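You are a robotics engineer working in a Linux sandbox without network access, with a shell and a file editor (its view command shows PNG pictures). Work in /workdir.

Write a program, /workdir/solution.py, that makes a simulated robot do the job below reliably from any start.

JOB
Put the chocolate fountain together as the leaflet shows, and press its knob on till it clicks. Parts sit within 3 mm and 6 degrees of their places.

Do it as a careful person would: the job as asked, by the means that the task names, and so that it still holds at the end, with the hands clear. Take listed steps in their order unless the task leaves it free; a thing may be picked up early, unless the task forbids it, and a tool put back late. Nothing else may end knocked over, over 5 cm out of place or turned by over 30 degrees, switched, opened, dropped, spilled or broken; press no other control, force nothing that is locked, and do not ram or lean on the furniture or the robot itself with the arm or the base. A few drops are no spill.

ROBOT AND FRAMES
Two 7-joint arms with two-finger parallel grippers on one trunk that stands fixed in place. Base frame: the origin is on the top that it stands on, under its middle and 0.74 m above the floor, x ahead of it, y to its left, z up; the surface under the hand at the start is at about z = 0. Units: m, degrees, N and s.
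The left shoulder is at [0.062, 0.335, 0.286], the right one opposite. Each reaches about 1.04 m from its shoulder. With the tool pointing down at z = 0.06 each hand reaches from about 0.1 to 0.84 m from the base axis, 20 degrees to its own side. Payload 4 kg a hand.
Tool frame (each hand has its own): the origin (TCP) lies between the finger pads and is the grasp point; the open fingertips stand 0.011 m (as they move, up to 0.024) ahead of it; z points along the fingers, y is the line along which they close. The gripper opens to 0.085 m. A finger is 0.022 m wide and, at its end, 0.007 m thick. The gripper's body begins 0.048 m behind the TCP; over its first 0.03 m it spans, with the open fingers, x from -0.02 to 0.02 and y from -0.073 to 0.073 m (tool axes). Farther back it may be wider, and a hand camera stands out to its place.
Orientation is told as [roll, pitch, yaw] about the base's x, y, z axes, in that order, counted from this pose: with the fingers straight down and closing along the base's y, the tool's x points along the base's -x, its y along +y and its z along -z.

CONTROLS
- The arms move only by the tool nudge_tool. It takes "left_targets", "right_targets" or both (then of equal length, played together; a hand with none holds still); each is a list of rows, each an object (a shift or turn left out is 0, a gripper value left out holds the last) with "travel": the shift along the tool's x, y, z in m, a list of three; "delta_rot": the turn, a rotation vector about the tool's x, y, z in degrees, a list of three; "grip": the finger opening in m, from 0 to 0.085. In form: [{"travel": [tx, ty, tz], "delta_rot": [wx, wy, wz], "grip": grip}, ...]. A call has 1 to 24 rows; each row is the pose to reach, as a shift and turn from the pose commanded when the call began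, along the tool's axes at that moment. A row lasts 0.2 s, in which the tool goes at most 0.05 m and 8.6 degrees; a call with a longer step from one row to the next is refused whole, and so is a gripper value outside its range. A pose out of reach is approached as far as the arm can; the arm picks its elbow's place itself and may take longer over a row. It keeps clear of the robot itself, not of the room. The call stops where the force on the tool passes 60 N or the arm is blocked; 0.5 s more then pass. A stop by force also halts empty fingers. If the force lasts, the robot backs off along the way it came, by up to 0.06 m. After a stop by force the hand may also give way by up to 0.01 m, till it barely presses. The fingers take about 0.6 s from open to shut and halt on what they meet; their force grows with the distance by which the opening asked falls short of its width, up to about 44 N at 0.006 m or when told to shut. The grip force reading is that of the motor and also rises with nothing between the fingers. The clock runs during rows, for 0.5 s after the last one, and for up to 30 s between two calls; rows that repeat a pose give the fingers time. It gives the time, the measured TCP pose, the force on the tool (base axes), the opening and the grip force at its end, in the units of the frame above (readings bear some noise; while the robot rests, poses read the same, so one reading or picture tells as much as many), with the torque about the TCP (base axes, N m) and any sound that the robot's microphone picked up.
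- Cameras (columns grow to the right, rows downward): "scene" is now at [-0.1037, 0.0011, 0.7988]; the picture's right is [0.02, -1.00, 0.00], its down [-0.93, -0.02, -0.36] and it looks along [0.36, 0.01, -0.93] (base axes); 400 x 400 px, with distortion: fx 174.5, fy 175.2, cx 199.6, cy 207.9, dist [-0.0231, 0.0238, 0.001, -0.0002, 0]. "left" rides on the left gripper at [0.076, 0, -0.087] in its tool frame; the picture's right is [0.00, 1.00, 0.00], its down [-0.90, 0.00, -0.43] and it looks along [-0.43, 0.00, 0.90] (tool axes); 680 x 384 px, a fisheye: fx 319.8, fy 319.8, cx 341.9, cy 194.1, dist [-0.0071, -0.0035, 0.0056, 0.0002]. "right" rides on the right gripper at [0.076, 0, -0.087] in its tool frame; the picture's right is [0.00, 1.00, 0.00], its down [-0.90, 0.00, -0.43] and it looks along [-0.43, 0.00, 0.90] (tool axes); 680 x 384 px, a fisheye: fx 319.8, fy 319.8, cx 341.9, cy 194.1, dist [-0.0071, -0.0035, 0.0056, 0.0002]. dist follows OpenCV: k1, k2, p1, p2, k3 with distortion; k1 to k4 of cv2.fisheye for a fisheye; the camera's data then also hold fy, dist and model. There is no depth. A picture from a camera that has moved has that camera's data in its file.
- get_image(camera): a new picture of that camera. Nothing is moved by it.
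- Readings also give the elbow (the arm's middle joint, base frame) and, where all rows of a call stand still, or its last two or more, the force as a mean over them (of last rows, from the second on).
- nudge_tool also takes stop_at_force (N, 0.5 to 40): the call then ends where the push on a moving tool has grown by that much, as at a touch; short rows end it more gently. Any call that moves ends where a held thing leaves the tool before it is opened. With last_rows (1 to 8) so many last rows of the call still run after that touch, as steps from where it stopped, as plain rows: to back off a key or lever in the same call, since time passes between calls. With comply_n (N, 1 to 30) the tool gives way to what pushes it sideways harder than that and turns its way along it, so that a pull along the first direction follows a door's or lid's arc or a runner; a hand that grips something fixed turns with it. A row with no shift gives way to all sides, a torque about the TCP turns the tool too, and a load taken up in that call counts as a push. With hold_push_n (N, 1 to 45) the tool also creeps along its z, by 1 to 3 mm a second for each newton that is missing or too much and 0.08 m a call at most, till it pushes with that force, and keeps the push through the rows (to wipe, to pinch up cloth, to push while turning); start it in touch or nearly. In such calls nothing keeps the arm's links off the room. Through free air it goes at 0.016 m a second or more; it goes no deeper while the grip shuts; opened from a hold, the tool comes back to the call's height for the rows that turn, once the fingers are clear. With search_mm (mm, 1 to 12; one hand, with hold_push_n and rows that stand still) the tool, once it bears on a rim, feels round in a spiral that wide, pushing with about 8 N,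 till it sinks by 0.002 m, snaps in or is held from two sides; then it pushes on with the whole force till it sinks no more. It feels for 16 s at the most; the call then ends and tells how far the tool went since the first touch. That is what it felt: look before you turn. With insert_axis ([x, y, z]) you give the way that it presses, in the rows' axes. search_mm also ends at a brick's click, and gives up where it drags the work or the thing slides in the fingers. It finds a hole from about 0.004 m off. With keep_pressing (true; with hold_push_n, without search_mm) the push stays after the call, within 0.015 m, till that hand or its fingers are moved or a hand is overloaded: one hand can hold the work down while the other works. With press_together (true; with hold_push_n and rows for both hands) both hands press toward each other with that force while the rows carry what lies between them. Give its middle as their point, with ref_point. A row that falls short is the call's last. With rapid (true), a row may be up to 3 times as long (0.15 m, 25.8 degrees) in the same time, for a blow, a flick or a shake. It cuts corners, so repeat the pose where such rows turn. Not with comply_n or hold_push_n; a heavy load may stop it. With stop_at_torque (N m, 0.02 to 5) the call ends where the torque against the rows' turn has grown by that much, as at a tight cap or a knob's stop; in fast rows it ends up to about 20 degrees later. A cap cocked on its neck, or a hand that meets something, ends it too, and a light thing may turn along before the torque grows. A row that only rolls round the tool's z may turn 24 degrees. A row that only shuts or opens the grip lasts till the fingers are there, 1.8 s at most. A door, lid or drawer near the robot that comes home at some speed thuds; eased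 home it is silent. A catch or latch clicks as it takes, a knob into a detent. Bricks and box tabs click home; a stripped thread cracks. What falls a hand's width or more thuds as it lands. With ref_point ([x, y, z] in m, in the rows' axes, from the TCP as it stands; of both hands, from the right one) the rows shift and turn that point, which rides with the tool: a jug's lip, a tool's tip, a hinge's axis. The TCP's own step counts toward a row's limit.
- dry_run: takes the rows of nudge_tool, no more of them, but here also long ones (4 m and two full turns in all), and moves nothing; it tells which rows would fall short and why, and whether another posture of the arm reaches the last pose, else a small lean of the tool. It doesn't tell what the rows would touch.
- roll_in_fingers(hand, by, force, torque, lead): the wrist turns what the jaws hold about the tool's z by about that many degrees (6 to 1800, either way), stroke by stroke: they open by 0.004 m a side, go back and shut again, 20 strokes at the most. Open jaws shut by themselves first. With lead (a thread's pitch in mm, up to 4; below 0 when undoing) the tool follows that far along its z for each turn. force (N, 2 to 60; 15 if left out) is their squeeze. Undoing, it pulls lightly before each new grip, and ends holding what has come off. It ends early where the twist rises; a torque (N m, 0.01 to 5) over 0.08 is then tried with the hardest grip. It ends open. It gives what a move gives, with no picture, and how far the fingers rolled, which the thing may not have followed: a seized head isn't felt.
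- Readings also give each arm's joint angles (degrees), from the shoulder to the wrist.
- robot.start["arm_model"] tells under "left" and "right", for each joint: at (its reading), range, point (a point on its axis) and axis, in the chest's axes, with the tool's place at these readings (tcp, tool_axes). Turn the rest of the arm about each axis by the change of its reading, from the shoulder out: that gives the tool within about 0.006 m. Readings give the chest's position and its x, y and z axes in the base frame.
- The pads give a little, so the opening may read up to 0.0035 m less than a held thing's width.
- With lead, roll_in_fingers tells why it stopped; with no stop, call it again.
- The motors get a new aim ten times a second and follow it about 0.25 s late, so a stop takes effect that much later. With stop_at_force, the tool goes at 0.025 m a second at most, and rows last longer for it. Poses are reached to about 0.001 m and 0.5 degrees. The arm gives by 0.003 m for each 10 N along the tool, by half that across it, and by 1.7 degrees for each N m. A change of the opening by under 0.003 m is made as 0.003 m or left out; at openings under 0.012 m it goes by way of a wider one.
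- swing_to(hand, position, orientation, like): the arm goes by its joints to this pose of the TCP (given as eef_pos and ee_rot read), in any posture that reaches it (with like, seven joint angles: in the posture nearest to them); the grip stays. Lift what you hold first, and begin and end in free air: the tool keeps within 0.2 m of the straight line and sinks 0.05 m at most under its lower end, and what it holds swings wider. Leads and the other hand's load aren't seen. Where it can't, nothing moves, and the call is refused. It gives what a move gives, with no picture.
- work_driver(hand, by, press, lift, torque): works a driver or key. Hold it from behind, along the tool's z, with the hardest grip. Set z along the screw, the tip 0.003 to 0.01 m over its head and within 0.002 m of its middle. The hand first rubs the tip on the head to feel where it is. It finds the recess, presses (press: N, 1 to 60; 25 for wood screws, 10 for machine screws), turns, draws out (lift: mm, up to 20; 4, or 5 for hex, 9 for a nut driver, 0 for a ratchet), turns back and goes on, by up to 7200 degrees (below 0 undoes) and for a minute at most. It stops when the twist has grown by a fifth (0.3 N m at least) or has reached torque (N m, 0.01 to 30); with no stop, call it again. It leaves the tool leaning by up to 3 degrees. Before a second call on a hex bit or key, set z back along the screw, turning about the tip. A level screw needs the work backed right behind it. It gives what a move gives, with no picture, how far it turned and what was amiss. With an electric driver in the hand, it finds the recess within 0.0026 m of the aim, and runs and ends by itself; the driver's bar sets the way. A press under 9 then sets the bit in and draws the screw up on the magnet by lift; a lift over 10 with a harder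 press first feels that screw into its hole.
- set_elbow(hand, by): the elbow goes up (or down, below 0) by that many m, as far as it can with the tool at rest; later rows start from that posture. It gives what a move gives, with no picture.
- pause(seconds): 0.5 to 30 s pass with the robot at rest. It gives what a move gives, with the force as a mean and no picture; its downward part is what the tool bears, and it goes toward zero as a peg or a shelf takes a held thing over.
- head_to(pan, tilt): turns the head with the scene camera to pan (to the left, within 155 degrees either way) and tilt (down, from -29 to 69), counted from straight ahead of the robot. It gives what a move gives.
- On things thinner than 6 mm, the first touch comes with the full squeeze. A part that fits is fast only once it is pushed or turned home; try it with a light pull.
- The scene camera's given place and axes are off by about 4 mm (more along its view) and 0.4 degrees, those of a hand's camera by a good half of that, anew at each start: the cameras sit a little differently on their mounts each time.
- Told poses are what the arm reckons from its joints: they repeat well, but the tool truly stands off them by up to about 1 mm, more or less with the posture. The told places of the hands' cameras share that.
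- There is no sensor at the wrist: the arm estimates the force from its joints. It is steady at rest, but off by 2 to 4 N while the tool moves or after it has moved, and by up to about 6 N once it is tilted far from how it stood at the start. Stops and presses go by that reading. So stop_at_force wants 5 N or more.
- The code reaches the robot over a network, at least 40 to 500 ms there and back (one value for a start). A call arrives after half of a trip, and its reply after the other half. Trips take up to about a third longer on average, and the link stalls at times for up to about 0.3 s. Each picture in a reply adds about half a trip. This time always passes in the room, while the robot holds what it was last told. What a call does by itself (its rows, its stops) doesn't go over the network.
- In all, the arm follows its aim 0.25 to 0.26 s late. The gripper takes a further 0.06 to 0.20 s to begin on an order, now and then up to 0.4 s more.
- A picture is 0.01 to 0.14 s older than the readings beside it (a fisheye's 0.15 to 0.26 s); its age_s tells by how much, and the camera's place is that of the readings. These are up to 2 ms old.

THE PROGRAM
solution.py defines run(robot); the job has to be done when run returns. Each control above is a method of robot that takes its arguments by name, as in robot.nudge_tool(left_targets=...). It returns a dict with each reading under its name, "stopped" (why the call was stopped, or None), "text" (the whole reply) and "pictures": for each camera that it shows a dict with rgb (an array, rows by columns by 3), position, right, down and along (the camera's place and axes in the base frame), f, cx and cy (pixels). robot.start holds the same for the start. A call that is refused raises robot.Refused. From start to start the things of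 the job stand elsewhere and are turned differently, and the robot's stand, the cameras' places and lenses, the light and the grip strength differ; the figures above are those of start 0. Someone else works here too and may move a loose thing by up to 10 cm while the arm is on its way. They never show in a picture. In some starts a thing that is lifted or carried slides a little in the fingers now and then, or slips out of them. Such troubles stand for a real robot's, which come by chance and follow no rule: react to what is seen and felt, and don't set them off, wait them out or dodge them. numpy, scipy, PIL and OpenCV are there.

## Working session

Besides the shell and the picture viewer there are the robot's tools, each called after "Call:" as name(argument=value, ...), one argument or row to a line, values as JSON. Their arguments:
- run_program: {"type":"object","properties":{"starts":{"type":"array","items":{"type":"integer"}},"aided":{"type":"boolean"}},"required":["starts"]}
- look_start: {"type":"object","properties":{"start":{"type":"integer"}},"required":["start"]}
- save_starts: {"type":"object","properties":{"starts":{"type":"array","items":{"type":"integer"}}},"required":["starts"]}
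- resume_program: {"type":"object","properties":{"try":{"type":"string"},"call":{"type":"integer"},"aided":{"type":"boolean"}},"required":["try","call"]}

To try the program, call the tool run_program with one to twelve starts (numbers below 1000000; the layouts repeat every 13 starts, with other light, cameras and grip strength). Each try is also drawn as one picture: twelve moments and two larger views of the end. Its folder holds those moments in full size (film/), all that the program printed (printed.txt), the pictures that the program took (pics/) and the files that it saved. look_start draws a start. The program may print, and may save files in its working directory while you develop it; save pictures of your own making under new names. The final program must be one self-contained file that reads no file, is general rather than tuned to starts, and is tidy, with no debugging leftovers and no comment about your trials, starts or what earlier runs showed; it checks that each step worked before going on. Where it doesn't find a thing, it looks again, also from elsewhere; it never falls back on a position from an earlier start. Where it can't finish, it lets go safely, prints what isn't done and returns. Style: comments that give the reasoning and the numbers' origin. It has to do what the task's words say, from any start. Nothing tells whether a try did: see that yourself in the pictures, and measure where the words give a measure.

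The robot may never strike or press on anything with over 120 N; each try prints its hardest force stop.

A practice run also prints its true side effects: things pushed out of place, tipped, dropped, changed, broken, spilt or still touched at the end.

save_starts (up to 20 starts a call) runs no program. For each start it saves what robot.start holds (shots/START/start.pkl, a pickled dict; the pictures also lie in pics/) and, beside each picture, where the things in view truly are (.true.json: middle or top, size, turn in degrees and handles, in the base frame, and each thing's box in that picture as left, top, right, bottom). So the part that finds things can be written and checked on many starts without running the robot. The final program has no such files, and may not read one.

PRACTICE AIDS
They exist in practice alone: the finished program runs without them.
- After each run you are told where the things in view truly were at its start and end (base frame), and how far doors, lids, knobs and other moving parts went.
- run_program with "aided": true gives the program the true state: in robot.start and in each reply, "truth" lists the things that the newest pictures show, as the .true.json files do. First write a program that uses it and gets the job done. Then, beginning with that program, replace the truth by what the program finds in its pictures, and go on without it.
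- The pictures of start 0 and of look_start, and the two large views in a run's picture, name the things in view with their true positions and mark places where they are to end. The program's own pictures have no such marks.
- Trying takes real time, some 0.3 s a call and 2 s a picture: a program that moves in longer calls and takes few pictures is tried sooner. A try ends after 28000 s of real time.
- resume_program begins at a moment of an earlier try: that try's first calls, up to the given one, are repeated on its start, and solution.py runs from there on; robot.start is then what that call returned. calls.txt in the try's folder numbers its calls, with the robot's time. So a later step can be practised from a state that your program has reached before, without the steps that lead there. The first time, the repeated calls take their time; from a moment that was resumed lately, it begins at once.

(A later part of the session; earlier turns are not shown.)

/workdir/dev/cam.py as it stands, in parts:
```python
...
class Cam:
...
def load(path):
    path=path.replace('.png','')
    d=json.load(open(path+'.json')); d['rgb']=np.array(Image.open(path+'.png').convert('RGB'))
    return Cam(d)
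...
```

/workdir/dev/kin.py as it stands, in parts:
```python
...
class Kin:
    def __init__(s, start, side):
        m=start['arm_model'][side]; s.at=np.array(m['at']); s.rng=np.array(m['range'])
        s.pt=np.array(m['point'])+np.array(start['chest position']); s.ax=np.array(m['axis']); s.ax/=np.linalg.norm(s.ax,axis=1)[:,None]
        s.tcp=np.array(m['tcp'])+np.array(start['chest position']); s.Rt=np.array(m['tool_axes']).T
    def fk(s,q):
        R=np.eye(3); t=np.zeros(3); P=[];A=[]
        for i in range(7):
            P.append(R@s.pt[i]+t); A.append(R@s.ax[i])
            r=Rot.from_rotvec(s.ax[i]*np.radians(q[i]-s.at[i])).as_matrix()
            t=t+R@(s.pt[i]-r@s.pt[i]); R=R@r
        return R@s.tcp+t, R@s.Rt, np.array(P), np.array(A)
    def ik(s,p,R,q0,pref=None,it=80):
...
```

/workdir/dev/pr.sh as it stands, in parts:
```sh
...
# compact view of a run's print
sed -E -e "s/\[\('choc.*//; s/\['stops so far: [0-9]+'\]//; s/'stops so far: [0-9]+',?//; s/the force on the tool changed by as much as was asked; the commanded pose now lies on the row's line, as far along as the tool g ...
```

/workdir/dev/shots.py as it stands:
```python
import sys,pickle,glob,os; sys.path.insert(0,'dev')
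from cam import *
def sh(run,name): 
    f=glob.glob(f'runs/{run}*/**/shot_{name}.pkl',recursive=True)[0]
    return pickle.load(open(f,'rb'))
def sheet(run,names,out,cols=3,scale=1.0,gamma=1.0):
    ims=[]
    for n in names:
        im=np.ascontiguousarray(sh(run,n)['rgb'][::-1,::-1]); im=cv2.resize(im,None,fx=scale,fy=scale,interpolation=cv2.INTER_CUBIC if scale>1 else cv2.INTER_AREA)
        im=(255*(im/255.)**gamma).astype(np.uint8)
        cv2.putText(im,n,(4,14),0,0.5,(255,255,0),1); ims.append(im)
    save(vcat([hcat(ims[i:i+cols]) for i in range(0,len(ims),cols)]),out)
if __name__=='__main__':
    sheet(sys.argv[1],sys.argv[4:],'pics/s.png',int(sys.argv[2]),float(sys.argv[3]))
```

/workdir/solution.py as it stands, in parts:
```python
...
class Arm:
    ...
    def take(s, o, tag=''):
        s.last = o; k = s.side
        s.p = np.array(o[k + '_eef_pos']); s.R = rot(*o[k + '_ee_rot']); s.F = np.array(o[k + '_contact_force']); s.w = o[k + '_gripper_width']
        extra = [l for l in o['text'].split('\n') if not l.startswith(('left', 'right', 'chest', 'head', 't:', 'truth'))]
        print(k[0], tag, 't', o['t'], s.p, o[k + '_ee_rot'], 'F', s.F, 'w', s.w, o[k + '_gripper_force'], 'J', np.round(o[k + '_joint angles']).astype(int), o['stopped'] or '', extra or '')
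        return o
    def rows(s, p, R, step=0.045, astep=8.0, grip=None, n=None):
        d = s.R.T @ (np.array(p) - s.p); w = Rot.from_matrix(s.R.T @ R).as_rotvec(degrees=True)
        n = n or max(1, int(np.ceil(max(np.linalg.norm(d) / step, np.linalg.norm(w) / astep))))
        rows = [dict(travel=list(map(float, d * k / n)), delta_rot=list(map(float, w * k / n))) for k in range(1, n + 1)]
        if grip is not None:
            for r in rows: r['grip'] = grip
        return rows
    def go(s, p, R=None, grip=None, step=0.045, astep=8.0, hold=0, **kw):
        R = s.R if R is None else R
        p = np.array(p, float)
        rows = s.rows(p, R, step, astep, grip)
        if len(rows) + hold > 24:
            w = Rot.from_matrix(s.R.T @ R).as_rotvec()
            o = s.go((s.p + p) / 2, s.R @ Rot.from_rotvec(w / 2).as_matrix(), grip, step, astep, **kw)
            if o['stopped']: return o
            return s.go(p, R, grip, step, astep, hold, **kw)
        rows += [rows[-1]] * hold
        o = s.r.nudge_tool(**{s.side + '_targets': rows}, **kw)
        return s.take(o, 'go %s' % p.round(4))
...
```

View /workdir/pics/s.png

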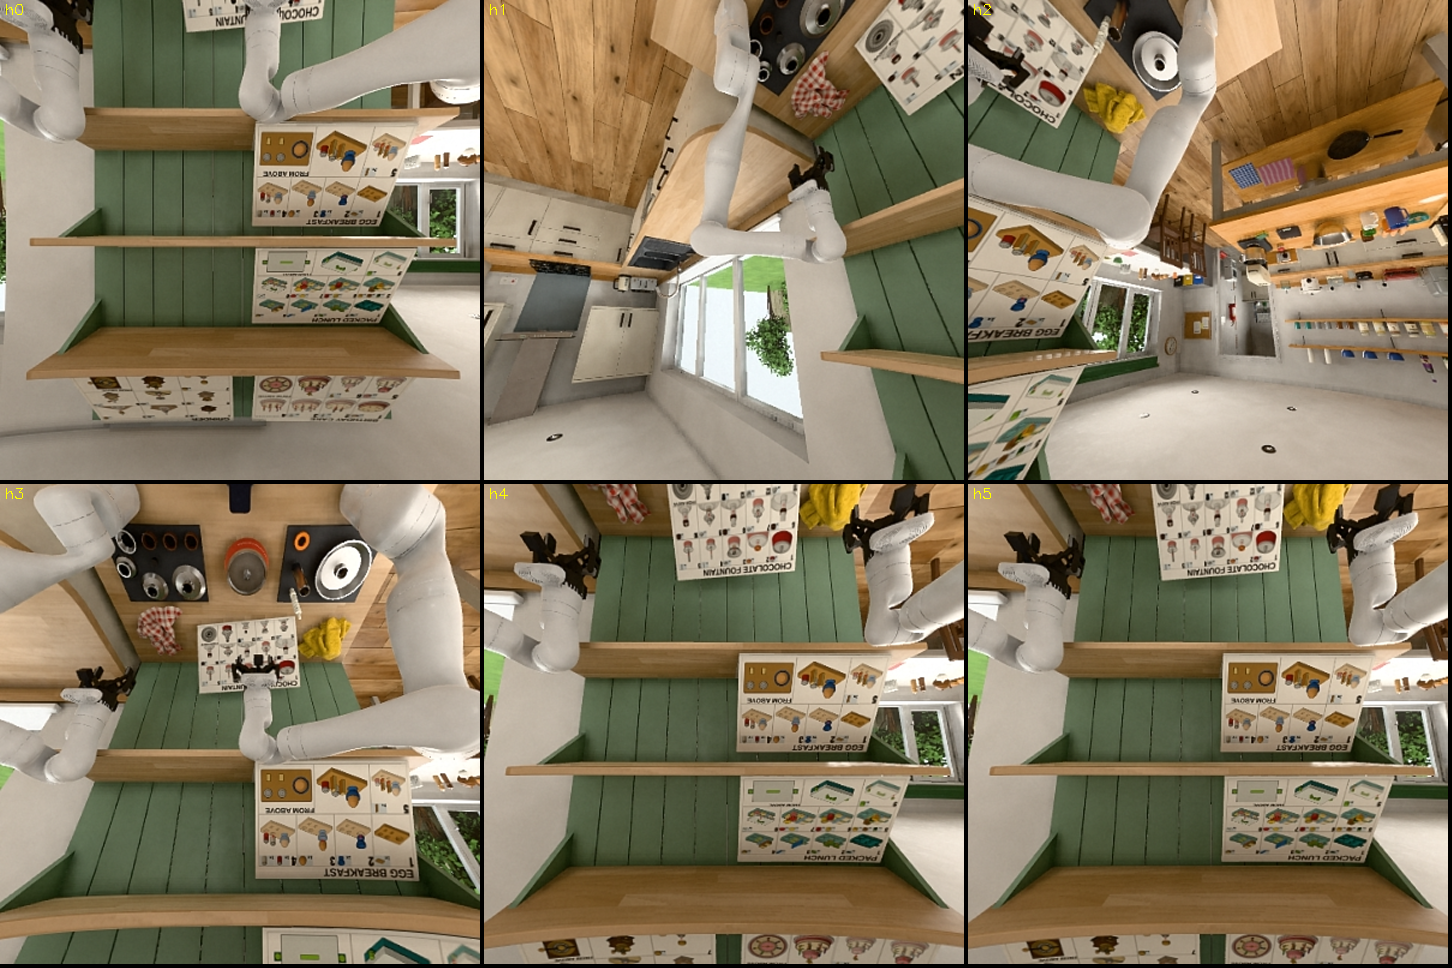

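```bash
cd /workdir; cat > dev/room.py <<'EOF'
import sys; sys.path.insert(0,'dev')
from shots import *
def ray(c,u,v):
    p=cv2.undistortPoints(np.array([[[u,v]]],float),np.array([[c.f[0],0,c.c[0]],[0,c.f[1],c.c[1]],[0,0,1]]),c.k)[0,0]
    return np.r_[p,1]@c.R
def hit(n,x,y,ax,val):
    c=Cam(sh('005',n)); r=ray(c,399-x/1.2,399-y/1.2); return (c.p+r*(val-c.p[ax])/r[ax]).round(3)
print(Cam(sh('005','h0')).p)
w=hit('h4',630-484,536-484,2,0); print('wall',w, hit('h3',145,662-484,2,0),hit('h3',340,658-484,2,0)); W=w[0]
b=hit('h0',200,150,0,W); print('shelf1 back',b); print('front',hit('h0',200,121,2,b[2]),hit('h0',83,120,2,b[2]),hit('h0',457,125,2,b[2])); f=hit('h0',200,121,2,b[2])[0]; print('under',hit('h0',200,109,0,f))
print('shelf2',hit('h0',200,238,0,f),hit('h0',200,246,0,f))
for z in (0.12,0.16,0.2): print('counter',z,[hit('h1',x-484,y,2,z) for x,y in ((700,135),(745,125),(780,145),(640,245))], [hit('h3',x,y-484,2,z) for x,y in ((5,575),(120,670))])
# triangulate counter edge with hand views
from cfit import corrected
c=Cam(sh('003','seeR0'))
for x,y in ((200,1200),(300,1197),(355,1185)):
    r=c.ray(np.array([679-x/.9,383-(y-1050)/.9])); print([ (c.p+r*(Y-c.p[1])/r[1]).round(3) for Y in (-.55,-.6,-.65)])
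c=Cam(sh('003','seeR2'))
for x,y in ((1530,1237),(1590,1245),(1530,1260)):
    r=c.ray(np.array([679-(x-1232)/.9,383-(y-1050)/.9])); print([ (c.p+r*(Y-c.p[1])/r[1]).round(3) for Y in (-.55,-.6,-.65)])
print('pole')
for n,x0,pts in (('seeR0',0,((575,1060),(555,1200),(495,1305),(445,1325),(555,1315))),):
    c=Cam(sh('003',n))
    for x,y in pts:
        r=c.ray(np.array([679-(x-x0)/.9,383-(y-1050)/.9])); print((c.p+r*(0-c.p[1])/r[1]).round(3))
EOF
python3 dev/room.py
cat > dev/pred.py <<'EOF'
import sys,re; sys.path.insert(0,'dev')
from kin import *
d=pickle.load(open('shots/0/start.pkl','rb')); K={'l':Kin(d,'left'),'r':Kin(d,'right')}
from scipy.spatial.transform import Slerp
for run in ('003','004'):
  last={}
  for l in open(f'runs/{run}_start0/printed.txt'):
    m=re.match(r'([lr]) (\w+).* t ([\d.]+) .*J \[([^\]]*)\]',l)
    if not m: continue
    a=m[1]; q=np.array(m[4].split(),float)
    if a in last and m[2]=='go':
        k=K[a]; p0,R0_,_,_=k.fk(last[a]); p1,R1,P1,_=k.fk(q)
        if np.linalg.norm(p1-p0)>.14:
            qq=last[a].copy(); S=Slerp([0,1],Rot.from_matrix([R0_,R1]))
            for s in np.linspace(0,1,15)[1:]: qq,e=k.ik(p0+s*(p1-p0),S(s).as_matrix(),qq,it=4)
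            print(a,m[3],last[a].astype(int),q.astype(int),qq.round().astype(int),'elbow err',((P1[3]-k.fk(qq)[2][3])*1000).round())
    last[a]=q
EOF
python3 dev/pred.py
```

```text
[-0.0688  0.      0.8998]
wall [ 0.671 -0.393  0.   ] [ 0.67  -0.494  0.   ] [0.645 0.515 0.   ]
shelf1 back [ 0.671 -0.139  0.62 ]
front [ 0.473 -0.102  0.62 ] [ 0.469 -0.402  0.62 ] [0.503 0.588 0.62 ]
under [ 0.473 -0.102  0.589]
shelf2 [ 0.473 -0.101  0.922] [ 0.473 -0.101  0.943]
counter 0.12 [array([ 0.12 , -0.682,  0.12 ]), array([ 0.257, -0.547,  0.12 ]), array([ 0.453, -0.552,  0.12 ]), array([ 0.144, -2.189,  0.12 ])] [array([ 0.227, -0.72 ,  0.12 ]), array([ 0.613, -0.559,  0.12 ])]
counter 0.16 [array([ 0.107, -0.65 ,  0.16 ]), array([ 0.237, -0.521,  0.16 ]), array([ 0.423, -0.526,  0.16 ]), array([ 0.13 , -2.075,  0.16 ])] [array([ 0.211, -0.68 ,  0.16 ]), array([ 0.575, -0.528,  0.16 ])]
counter 0.2 [array([ 0.094, -0.617,  0.2  ]), array([ 0.217, -0.496,  0.2  ]), array([ 0.392, -0.501,  0.2  ]), array([ 0.116, -1.961,  0.2  ])] [array([ 0.194, -0.64 ,  0.2  ]), array([ 0.537, -0.497,  0.2  ])]
[array([ 0.559, -0.55 ,  0.115]), array([ 0.579, -0.6  ,  0.101]), array([ 0.599, -0.65 ,  0.088])]
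[array([ 0.262, -0.55 ,  0.12 ]), array([ 0.263, -0.6  ,  0.107]), array([ 0.264, -0.65 ,  0.093])]
[array([ 0.107, -0.55 ,  0.155]), array([ 0.098, -0.6  ,  0.144]), array([ 0.089, -0.65 ,  0.133])]
[array([ 0.308, -0.55 ,  0.212]), array([ 0.308, -0.6  ,  0.205]), array([ 0.309, -0.65 ,  0.198])]
[array([ 0.149, -0.55 ,  0.191]), array([ 0.138, -0.6  ,  0.182]), array([ 0.128, -0.65 ,  0.174])]
[array([ 0.308, -0.55 ,  0.151]), array([ 0.308, -0.6  ,  0.14 ]), array([ 0.309, -0.65 ,  0.128])]
pole
[-0.062  0.     0.44 ]
[-0.042  0.     0.269]
[0.016 0.    0.134]
[ 0.085 -0.     0.114]
[-0.134  0.     0.09 ]
r 18.6 [  5  -5  -6 109   0  76 -10] [ 35  16 -36  89  10  78 -72] [ 37  15 -33  89   9  78 -71] elbow err [ 5. -2. -1.]
r 41.7 [ 20  28 -67  87  25  82 -48] [-42  -7 -46 108  -5  77  -2] [-52  -8 -54 108  -7  77   1] elbow err [  1. -16.   2.]
l 44.2 [ -1  -5 -10 109  -1  76  -9] [ 27  11 -37  96   7  76 -65] [ 27  11 -37  96   7  76 -65] elbow err [ 0.  0. -0.]
l 68.1 [  8  24 -75  94  24  80 -46] [-43  -7 -46 108  -5  76  -2] [ -75   23 -111  108   23   81  -41] elbow err [ -74. -192.   29.]
r 69.5 [-42  -7 -46 108  -5  77  -2] [-41 -17 -42 135 -13  59   7] [-40 -17 -41 135 -13  59   6] elbow err [-0.  3. -1.]
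r 75.7 [-126  -51 -116  132  -35   73   43] [-129  -58 -120  105  -38   91   29] [-129  -58 -120  105  -38   91   29] elbow err [-0.  1. -1.]
l 85.2 [-41 -24 -30 123 -12  78  16] [-44  -4 -31 144  -3  40  16] [-46  -4 -33 144  -3  40  16] elbow err [-0.  1.  0.]
l 91.0 [-24  33 -28 109  10  87 -11] [-21  28 -24 109 -17  74 -39] [-21  28 -24 109 -17  74 -39] elbow err [-0. -0.  0.]
r 101.0 [-78 -36 -52 135 -29  72  42] [-65 -40 -69 104 -37  92   1] [-71 -51 -60 104 -44 102  13] elbow err [-12. -64.  56.]
r 9.9 [ 31   0 -20 108   0  72 119] [ 64  35 -30  63  16  85  89] [ 65  35 -28  63  15  85  90] elbow err [ 3.  0. -1.]
r 11.4 [ 64  35 -30  63  16  85  89] [ 66  46 -24  84  22  54  83] [ 65  46 -25  84  23  54  82] elbow err [-3.  0.  1.]
r 22.9 [ 66  42 -26  78  19  64  86] [ 45  26 -27 109  15  48  90] [ 46  26 -26 109  14  48  91] elbow err [ 2. -1. -1.]
r 33.8 [ 42  18 -30  99  10  66  95] [ -7   6  -6 105  -6  88 161] [ -6   6  -5 105  -6  88 161] elbow err [-0. -0. -0.]
l 37.0 [  1   8 -23  95  -1  81 146] [-34  34 -13 125  -4  55 164] [-28  33  -5 125  -8  55 169] elbow err [-9. 22. -3.]
l 47.8 [-40  39 -22 125   2  51 157] [-47  15 -28 113  -6  87 160] [-46  15 -27 113  -6  87 160] elbow err [-0.  1. -0.]
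l 50.1 [-47  15 -28 113  -6  87 160] [ -5  18 -45 113 -26  61 110] [ -5  18 -45 113 -26  61 110] elbow err [-0. -0.  0.]
l 61.3 [ -8  20 -46 112 -23  62 111] [-18   2 -47 117   1  62 151] [-18   2 -47 117   1  62 151] elbow err [-0. -0.  0.]
l 71.5 [-17   4 -47 119   3  58 148] [-19  -5 -42  94  -4  90 158] [-21  -5 -43  94  -4  90 158] elbow err [1. 1. 0.]
l 73.4 [-19  -5 -42  94  -4  90 158] [ 20   9 -49  84   7  90  91] [ 11  12 -63  84  11  91  87] elbow err [-22.  -7.   4.]
l 82.9 [ 20  10 -49  94   8  80  90] [ 21 -14 -12 112  -3  81 148] [  3 -15 -25 112  -6  82 155] elbow err [18. 31.  3.]
l 94.4 [ 22  -6 -14 130  -2  56 145] [ 36   8 -31  70   4 104  94] [ 36   8 -31  70   4 104  94] elbow err [ 0.  0. -0.]
l 104.2 [ 36   8 -31  70   4 103  94] [ 35   8 -31  99   4  74  93] [ 35   8 -31  99   4  74  93] elbow err [ 0.  0. -0.]
l 128.2 [ 34   7 -32  89   4  85  94] [ -2   2   5  98 -11  97 148] [ -3   2   4  98 -11  97 148] elbow err [ 0. -0.  0.]
```

```bash
cd /workdir
cat > dev/p_motion.py <<'EOF'
UP = np.array([0.0, 0.0, 1.0])
FINGERS_DOWN = np.diag([-1.0, 1.0, -1.0])
CAMERA_IN_TOOL = np.array([0.076, 0.0, -0.087])
WIDE_OPEN = 0.085


class Stuck(Exception):
    """The job cannot go on."""


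# ---------------------------------------------------------------------------
# Poses. A pose is [x, y, z, bearing, lean]. The bearing is the side on which
# the hand's camera stands (degrees from the base's x). The lean turns the hand
# about its closing line, so the pads stay parallel to an upright part; below 0
# the wrist leans away from the camera, which then stands over the part.
# ---------------------------------------------------------------------------

def heading(bearing):
    angle = np.radians(bearing)
    return np.stack([np.cos(angle), np.sin(angle), 0 * angle], -1)


def attitude(bearing, lean):
    """The tool's axes, as columns."""
    out = heading(bearing)
    lean = np.radians(lean)[..., None]
    x = np.cos(lean) * out - np.sin(lean) * UP
    z = -np.sin(lean) * out - np.cos(lean) * UP
    return np.stack([x, np.cross(z, x), z], -1)


def axes_of(pose):
    return attitude(pose[..., 3], pose[..., 4])


def shifted(pose, by):
    return pose + np.concatenate([by, np.zeros(np.shape(by)[:-1] + (2,))], -1)


def at_height(pose, z):
    return shifted(pose, (z - pose[..., 2:3]) * UP)


def fingertip(width):
    """How far the tips stand ahead of the TCP: they swing on 0.057 m links."""
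    return 0.0247 - 0.057 * (1 - np.sqrt(1 - (width / 0.114 - 0.087) ** 2))


def box_points(x, y, z, pitch=0.008):
    """Points on the faces of a box given by three ranges."""
    ticks = [np.linspace(a, b, 1 + int(np.ceil(abs(b - a) / pitch))) for a, b in (x, y, z)]
    grid = np.stack(np.meshgrid(*ticks, indexing='ij'), -1)
    skin = np.ones(grid.shape[:3], bool)
    skin[1:-1, 1:-1, 1:-1] = False
    return grid[skin]


def ring_points(radius, heights, count=20):
    ring = radius * heading(np.arange(count) * 360.0 / count)
    return np.concatenate([ring + z * UP for z in heights])


def finger_boxes(width):
    """Pad, finger and links of both fingers, as ranges in the tool frame."""
    tip, half = fingertip(width), width / 2
    one = [((-0.011, 0.011), (half, half + 0.008), (tip - 0.022, tip)),
           ((-0.011, 0.011), (half, half + 0.014), (tip - 0.038, tip - 0.022)),
           ((-0.016, 0.016), (half + 0.003, half + 0.030), (tip - 0.058, tip - 0.038)),
           ((-0.020, 0.020), (min(half, 0.02), 0.063 + 0.12 * width), (-0.048, tip - 0.058))]
    return one + [(x, (-y[1], -y[0]), z) for x, y, z in one]


def hand_points(width):
    """The hand's skin. The body is as specified; the camera, its bracket and
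    the housing opposite are as the other hand's camera sees them."""
    body = [((-0.020, 0.020), (-0.073, 0.073), (-0.095, -0.048)),
            ((-0.062, -0.030), (-0.025, 0.025), (-0.126, -0.084)),
            ((0.062, 0.098), (-0.020, 0.020), (-0.120, -0.086)),
            ((0.036, 0.062), (-0.012, 0.012), (-0.130, -0.106))]
    return np.concatenate([box_points(*box) for box in finger_boxes(width) + body]
                          + [ring_points(0.042, np.arange(-0.2, -0.09, 0.015))])


# ---------------------------------------------------------------------------
# What the arms must keep clear of
# ---------------------------------------------------------------------------

# The furniture round the table, as boxes (low corner, high corner), read off
# the head camera's pictures: the wall, its shelves, the counter on the right,
# and the back of the table, where cloths lie.
FURNITURE = np.array([[[0.650, -1, -1], [2, 1, 2]],
                      [[0.440, -0.5, 0.575], [2, 0.65, 2]],
                      [[0.050, -2, -1], [2, -0.515, 0.17]],
                      [[0.400, -1, -1], [2, 1, 0.08]]])
# The robot's own fixed parts, as upright cylinders (x, y, radius, top): the
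# arms' feet and the head's mast with its bracket.
FIXTURES = np.array([[0.06, 0.33, 0.056, 0.2], [0.06, -0.33, 0.056, 0.2],
                     [-0.045, 0.0, 0.05, 1.0], [0.0, 0.0, 0.055, 0.15], [0.05, 0.0, 0.035, 0.135]])
LINK_RADIUS = 0.055


def gap_to_cylinders(points, cylinders):
    if not len(cylinders):
        return np.ones(points.shape[:-1])
    x, y, z = (points[..., k, None] for k in range(3))
    beside = np.hypot(x - cylinders[:, 0], y - cylinders[:, 1]) - cylinders[:, 2]
    return np.maximum(beside, z - cylinders[:, 3]).min(-1)


def gap_to_room(points):
    spot = points[..., None, :]
    beyond = np.maximum(FURNITURE[:, 0] - spot, spot - FURNITURE[:, 1])
    boxes = np.linalg.norm(np.maximum(beyond, 0), axis=-1).min(-1)
    # The leaflet (0.42 m wide, 0.265 m high) leans back by 25 degrees at the
    # middle of the table's back; 3 cm all round allow for how it was put down.
    x, y, z = np.moveaxis(points, -1, 0)
    leaflet = np.maximum.reduce([0.91 * (0.39 - x) + 0.42 * z, np.abs(y) - 0.26, z - 0.28])
    return np.minimum(boxes, leaflet)


def hand_gap(poses, skin, cylinders):
    """The least gap between the hand and everything else, for each pose."""
    points = poses[..., None, :3] + skin @ np.swapaxes(axes_of(poses), -1, -2)
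    cylinders = np.concatenate([cylinders, FIXTURES])
    return np.minimum(gap_to_cylinders(points, cylinders), gap_to_room(points)).min(-1)


# ---------------------------------------------------------------------------
# One arm: its kinematics, and its moves
# ---------------------------------------------------------------------------

class Arm:
    SWIVELS = (-45.0, -30.0, -15.0, 0.0, 15.0, 30.0, 45.0)

    def __init__(self, robot, side):
        self.robot, self.side = robot, side
        self.sign = 1.0 if side == 'left' else -1.0
        model = robot.start['arm_model'][side]
        chest = np.array(robot.start['chest position'])
        self.model_at = np.array(model['at'])
        self.limits = np.array(model['range']).T
        self.model_points = np.array(model['point']) + chest
        self.model_axes = np.array(model['axis'])
        self.model_axes /= np.linalg.norm(self.model_axes, axis=1)[:, None]
        self.model_tcp = np.array(model['tcp']) + chest
        self.model_tool = np.array(model['tool_axes']).T
        _, self.zero_tool, points, self.zero_axes = (a[0] for a in self.chain(np.zeros((1, 7))))
        self.shoulder = points[1]
        self.upper = points[3, 2] - points[1, 2]
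        self.fore = points[5, 2] - points[3, 2]
        self.hand = np.linalg.norm(self.model_tcp - self.model_points[5])
        self.mount = np.zeros(6)
        self.read(robot.start)
        self.aim_here()

    # -- kinematics, each for many postures at once

    def chain(self, joints):
        """TCP, tool axes, and each joint's point and axis."""
        turn = np.broadcast_to(np.eye(3), (len(joints), 3, 3))
        shift = np.zeros((len(joints), 3))
        points, axes = [], []
        for k, (point, axis) in enumerate(zip(self.model_points, self.model_axes)):
            points.append(turn @ point + shift)
            axes.append(turn @ axis)
            angle = np.radians(joints[:, k] - self.model_at[k])
            turn = turn @ Rotation.from_rotvec(angle[:, None] * axis).as_matrix()
            shift = points[-1] - turn @ point
        return (turn @ self.model_tcp + shift, turn @ self.model_tool,
                np.stack(points, 1), np.stack(axes, 1))

    def follow(self, joints, poses, rounds=2):
        """The postures that reach the poses with the least joint motion, which
        is how the robot picks its elbow's place."""
        wanted = axes_of(poses)
        for _ in range(rounds):
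            tcp, tool, points, axes = self.chain(joints)
            twist = 0.5 * np.cross(tool, wanted, axis=1).sum(2)
            miss = np.concatenate([poses[:, :3] - tcp, twist], 1)
            slope = np.concatenate([np.cross(axes, tcp[:, None] - points), axes], 2)
            normal = np.swapaxes(slope, 1, 2) @ slope + 1e-5 * np.eye(6)
            step = (slope @ np.linalg.solve(normal, miss[..., None]))[..., 0]
            joints = joints + np.degrees(np.clip(step, -0.5, 0.5))
        return joints

    def postures(self, poses, swivels):
        """Postures for the poses, the elbow swung by so much from straight up."""
        tool = axes_of(poses)
        line = poses[:, :3] - self.hand * tool[:, :, 2] - self.shoulder
        span = np.linalg.norm(line, axis=1, keepdims=True)
        line = line / span
        span = np.clip(span, self.upper - self.fore + 0.01, self.upper + self.fore - 0.001)
        along = (self.upper ** 2 - self.fore ** 2 + span ** 2) / (2 * span)
        level = np.cross(UP, line)
        level /= np.linalg.norm(level, axis=1, keepdims=True) + 1e-9
        swivels = np.radians(swivels)[:, None]
        out = np.cos(swivels) * np.cross(line, level) + np.sin(swivels) * level
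        elbow = along * line + np.sqrt(self.upper ** 2 - along ** 2) * out
        upper, fore = elbow / self.upper, (span * line - elbow) / self.fore
        hinge = np.cross(upper, fore)
        hinge /= np.linalg.norm(hinge, axis=1, keepdims=True)
        upper_axes, fore_axes = (np.stack([np.cross(hinge, z), hinge, z], -1) for z in (upper, fore))
        first = self.zyz(upper_axes)
        leans_back = np.abs(first[:, 2]) > 90
        first[leans_back] = first[leans_back] * [1, -1, 1] + [180, 0, 180]
        bend = np.degrees(np.arccos((upper * fore).sum(1, keepdims=True)))
        last = self.zyz(np.swapaxes(fore_axes, 1, 2) @ tool @ self.zero_tool.T)
        joints = np.concatenate([first, bend, last], 1) * np.sign(self.zero_axes[:, 1:].sum(1))
        return self.follow((joints + 180) % 360 - 180, poses, 3)

    @staticmethod
    def zyz(turn):
        return np.degrees(np.stack([np.arctan2(turn[:, 1, 2], turn[:, 0, 2]),
                                    np.arccos(np.clip(turn[:, 2, 2], -1, 1)),
                                    np.arctan2(turn[:, 2, 1], -turn[:, 2, 0])], 1))

    def link_points(self, joints):
        """Points along the links, from the upper arm's middle to the gripper."""
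        tcp, _, points, _ = self.chain(joints)
        shoulder, elbow, wrist = points[:, 1], points[:, 3], points[:, 5]
        spans = [(shoulder, elbow, (0.5, 0.75)), (elbow, wrist, (0, 0.2, 0.4, 0.6, 0.8)),
                 (wrist, tcp, (0, 0.15, 0.3))]
        return np.stack([a + t * (b - a) for a, b, parts in spans for t in parts], 1), tcp

    def ease(self, joints, cylinders, others, poses=None):
        """Rates postures: 1 with 5 cm round the links and 15 degrees to spare
        in every joint, 0 at 1 cm or 3 degrees, and below 0 if not to be used."""
        links, tcp = self.link_points(joints)
        gap = np.minimum(gap_to_room(links), gap_to_cylinders(links, np.concatenate([cylinders, FIXTURES])))
        apart = np.linalg.norm(links[:, :, None] - others, axis=-1).min(-1) - 1.5 * LINK_RADIUS
        gap = np.minimum(gap, apart).min(1) - LINK_RADIUS
        spare = np.minimum(joints - self.limits[0], self.limits[1] - joints).min(1)
        # A nearly straight elbow is as awkward as a joint at its stop.
        spare = np.minimum(spare, joints[:, 3] - 20)
        rating = np.minimum(np.minimum((gap - 0.01) / 0.04, (spare - 3) / 12), 1)
        if poses is not None:
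            rating[np.linalg.norm(tcp - poses[:, :3], axis=1) > 0.005] = -1
        return rating

    # -- readings

    def read(self, reply):
        side = self.side
        self.reply = reply
        self.position = np.array(reply[side + '_eef_pos'])
        turn = Rotation.from_euler('xyz', reply[side + '_ee_rot'], degrees=True)
        self.axes = turn.as_matrix() @ FINGERS_DOWN
        self.force = np.array(reply[side + '_contact_force'])
        self.width = reply[side + '_gripper_width']
        self.squeeze = reply[side + '_gripper_force']
        self.joints = np.array(reply[side + '_joint angles'])
        self.stopped = reply['stopped']

    def aim_here(self):
        """Takes the measured pose as the commanded one, as the robot does after a stop."""
        self.aim_position, self.aim_axes = self.position, self.axes
        bearing = np.degrees(np.arctan2(-self.axes[0, 1], self.axes[1, 1]) + np.pi)
        lean = np.degrees(np.arctan2(-self.axes[2, 0], -self.axes[2, 2]))
        self.pose = np.r_[self.position, bearing, lean]

    def aim_at(self, pose):
        self.pose, self.aim_position, self.aim_axes = pose, pose[:3], axes_of(pose)

    # -- moves. Rows count from the commanded pose, so that is kept track of:
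    # counting from the measured one would add each move's error to the next.

    def move(self, goal, step=0.04, grip=None, **options):
        """Goes straight to a pose. Tells whether it got there without a stop."""
        start, way = self.pose, goal - self.pose
        way[3] = (way[3] + 180) % 360 - 180
        # 6 degrees a row stays under the 8.6 allowed and within half a turn a call.
        count = int(np.ceil(max(np.linalg.norm(way[:3]) / step, np.hypot(*way[3:]) / 6, 1)))
        path = start + np.linspace(0, 1, count + 1)[1:, None] * way
        for part in np.array_split(path, int(np.ceil(count / 24))):
            travel = (part[:, :3] - self.aim_position) @ self.aim_axes
            turns = Rotation.from_matrix(self.aim_axes.T @ axes_of(part)).as_rotvec(degrees=True)
            rows = [{'travel': a.tolist(), 'delta_rot': b.tolist()} for a, b in zip(travel, turns)]
            if grip is not None:
                rows[0]['grip'] = float(grip)
            self.read(self.robot.nudge_tool(**{self.side + '_targets': rows}, **options))
            if self.stopped and "on the row's line" in self.stopped:
                done = (self.position - start[:3]) @ way[:3] / max(way[:3] @ way[:3], 1e-12)
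                self.aim_at(start + done * way)
            elif self.stopped:
                self.aim_here()
            else:
                self.aim_at(part[-1])
            if self.stopped:
                return False
        return np.linalg.norm(self.position - goal[:3]) < 0.005

    def grip(self, width):
        rows = [{'travel': [0.0, 0.0, 0.0], 'grip': float(width)}]
        self.read(self.robot.nudge_tool(**{self.side + '_targets': rows}))

    def swing(self, pose, joints):
        """Goes by the joints to a pose, in a given posture."""
        angles = Rotation.from_matrix(axes_of(pose) @ FINGERS_DOWN).as_euler('xyz', degrees=True)
        try:
            self.read(self.robot.swing_to(hand=self.side, position=pose[:3].tolist(),
                                          orientation=angles.tolist(), like=joints.tolist()))
        except self.robot.Refused:
            return False
        if self.stopped:
            self.aim_here()
        else:
            self.aim_at(pose)
        return not self.stopped
EOF
cat > dev/p_head.py <<'EOF'
"""Puts the chocolate fountain together as its leaflet shows."""
from dataclasses import dataclass, field

import cv2
import numpy as np
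from scipy.optimize import least_squares
from scipy.spatial.transform import Rotation

EOF
cat > dev/t2.py <<'EOF'
import pickle,time
exec(open('dev/p_head.py').read()+open('dev/p_motion.py').read())
class R: start=pickle.load(open('shots/0/start.pkl','rb'))
for side in ('left','right'):
    a=Arm(R,side); print(a.pose,a.upper,a.fore,a.hand)
    P=np.array([[.3,a.sign*.2,.3,180+a.sign*30,-20]]*7); t=time.time(); q=a.postures(P,np.array(a.SWIVELS)); print(q.round(), a.ease(q,np.zeros((0,4)),np.array([[5,5,5.]]),P).round(2),time.time()-t)
print(len(hand_points(.05)))
EOF
python3 dev/t2.py
```

```text
[ 3.736e-01  4.880e-02  3.172e-01  1.800e+02 -0.000e+00] 0.4208319820732767 0.314433782386599 0.30950001615508843
[[-107.  -31.  -86.  103.  -32.  101.  178.]
 [  80.   19.   87.  106.  -26.   93.  164.]
 [  68.   10.   64.  106.  -19.   87.  151.]
 [  13.    6.    0.  105.  -14.   84.  140.]
 [ -38.   15.  -63.  103.   -3.   82.  126.]
 [ -46.   24.  -81.  103.    6.   82.  113.]
 [ 128.  -33.   83.  106.   13.   83.  101.]] [-0.46 -0.42 -0.42 -0.42 -0.42 -0.42 -0.42] 0.003589630126953125
[  0.3794  -0.3892   0.363  179.9     -0.    ] 0.4207532894365758 0.3143537761524431 0.3095001292406838
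[[ 128.  -33.   83.  106.   13.   83.  101.]
 [ -46.   24.  -81.  103.    6.   82.  113.]
 [ -38.   15.  -63.  103.   -3.   82.  126.]
 [  13.    6.    0.  105.  -14.   84.  140.]
 [  68.   10.   64.  106.  -19.   87.  151.]
 [  80.   19.   87.  106.  -26.   93.  164.]
 [-107.  -31.  -86.  103.  -32.  101.  178.]] [-0.42 -0.42 -0.42 -0.42 -0.42 -0.41 -0.46] 0.0024819374084472656
1600
```

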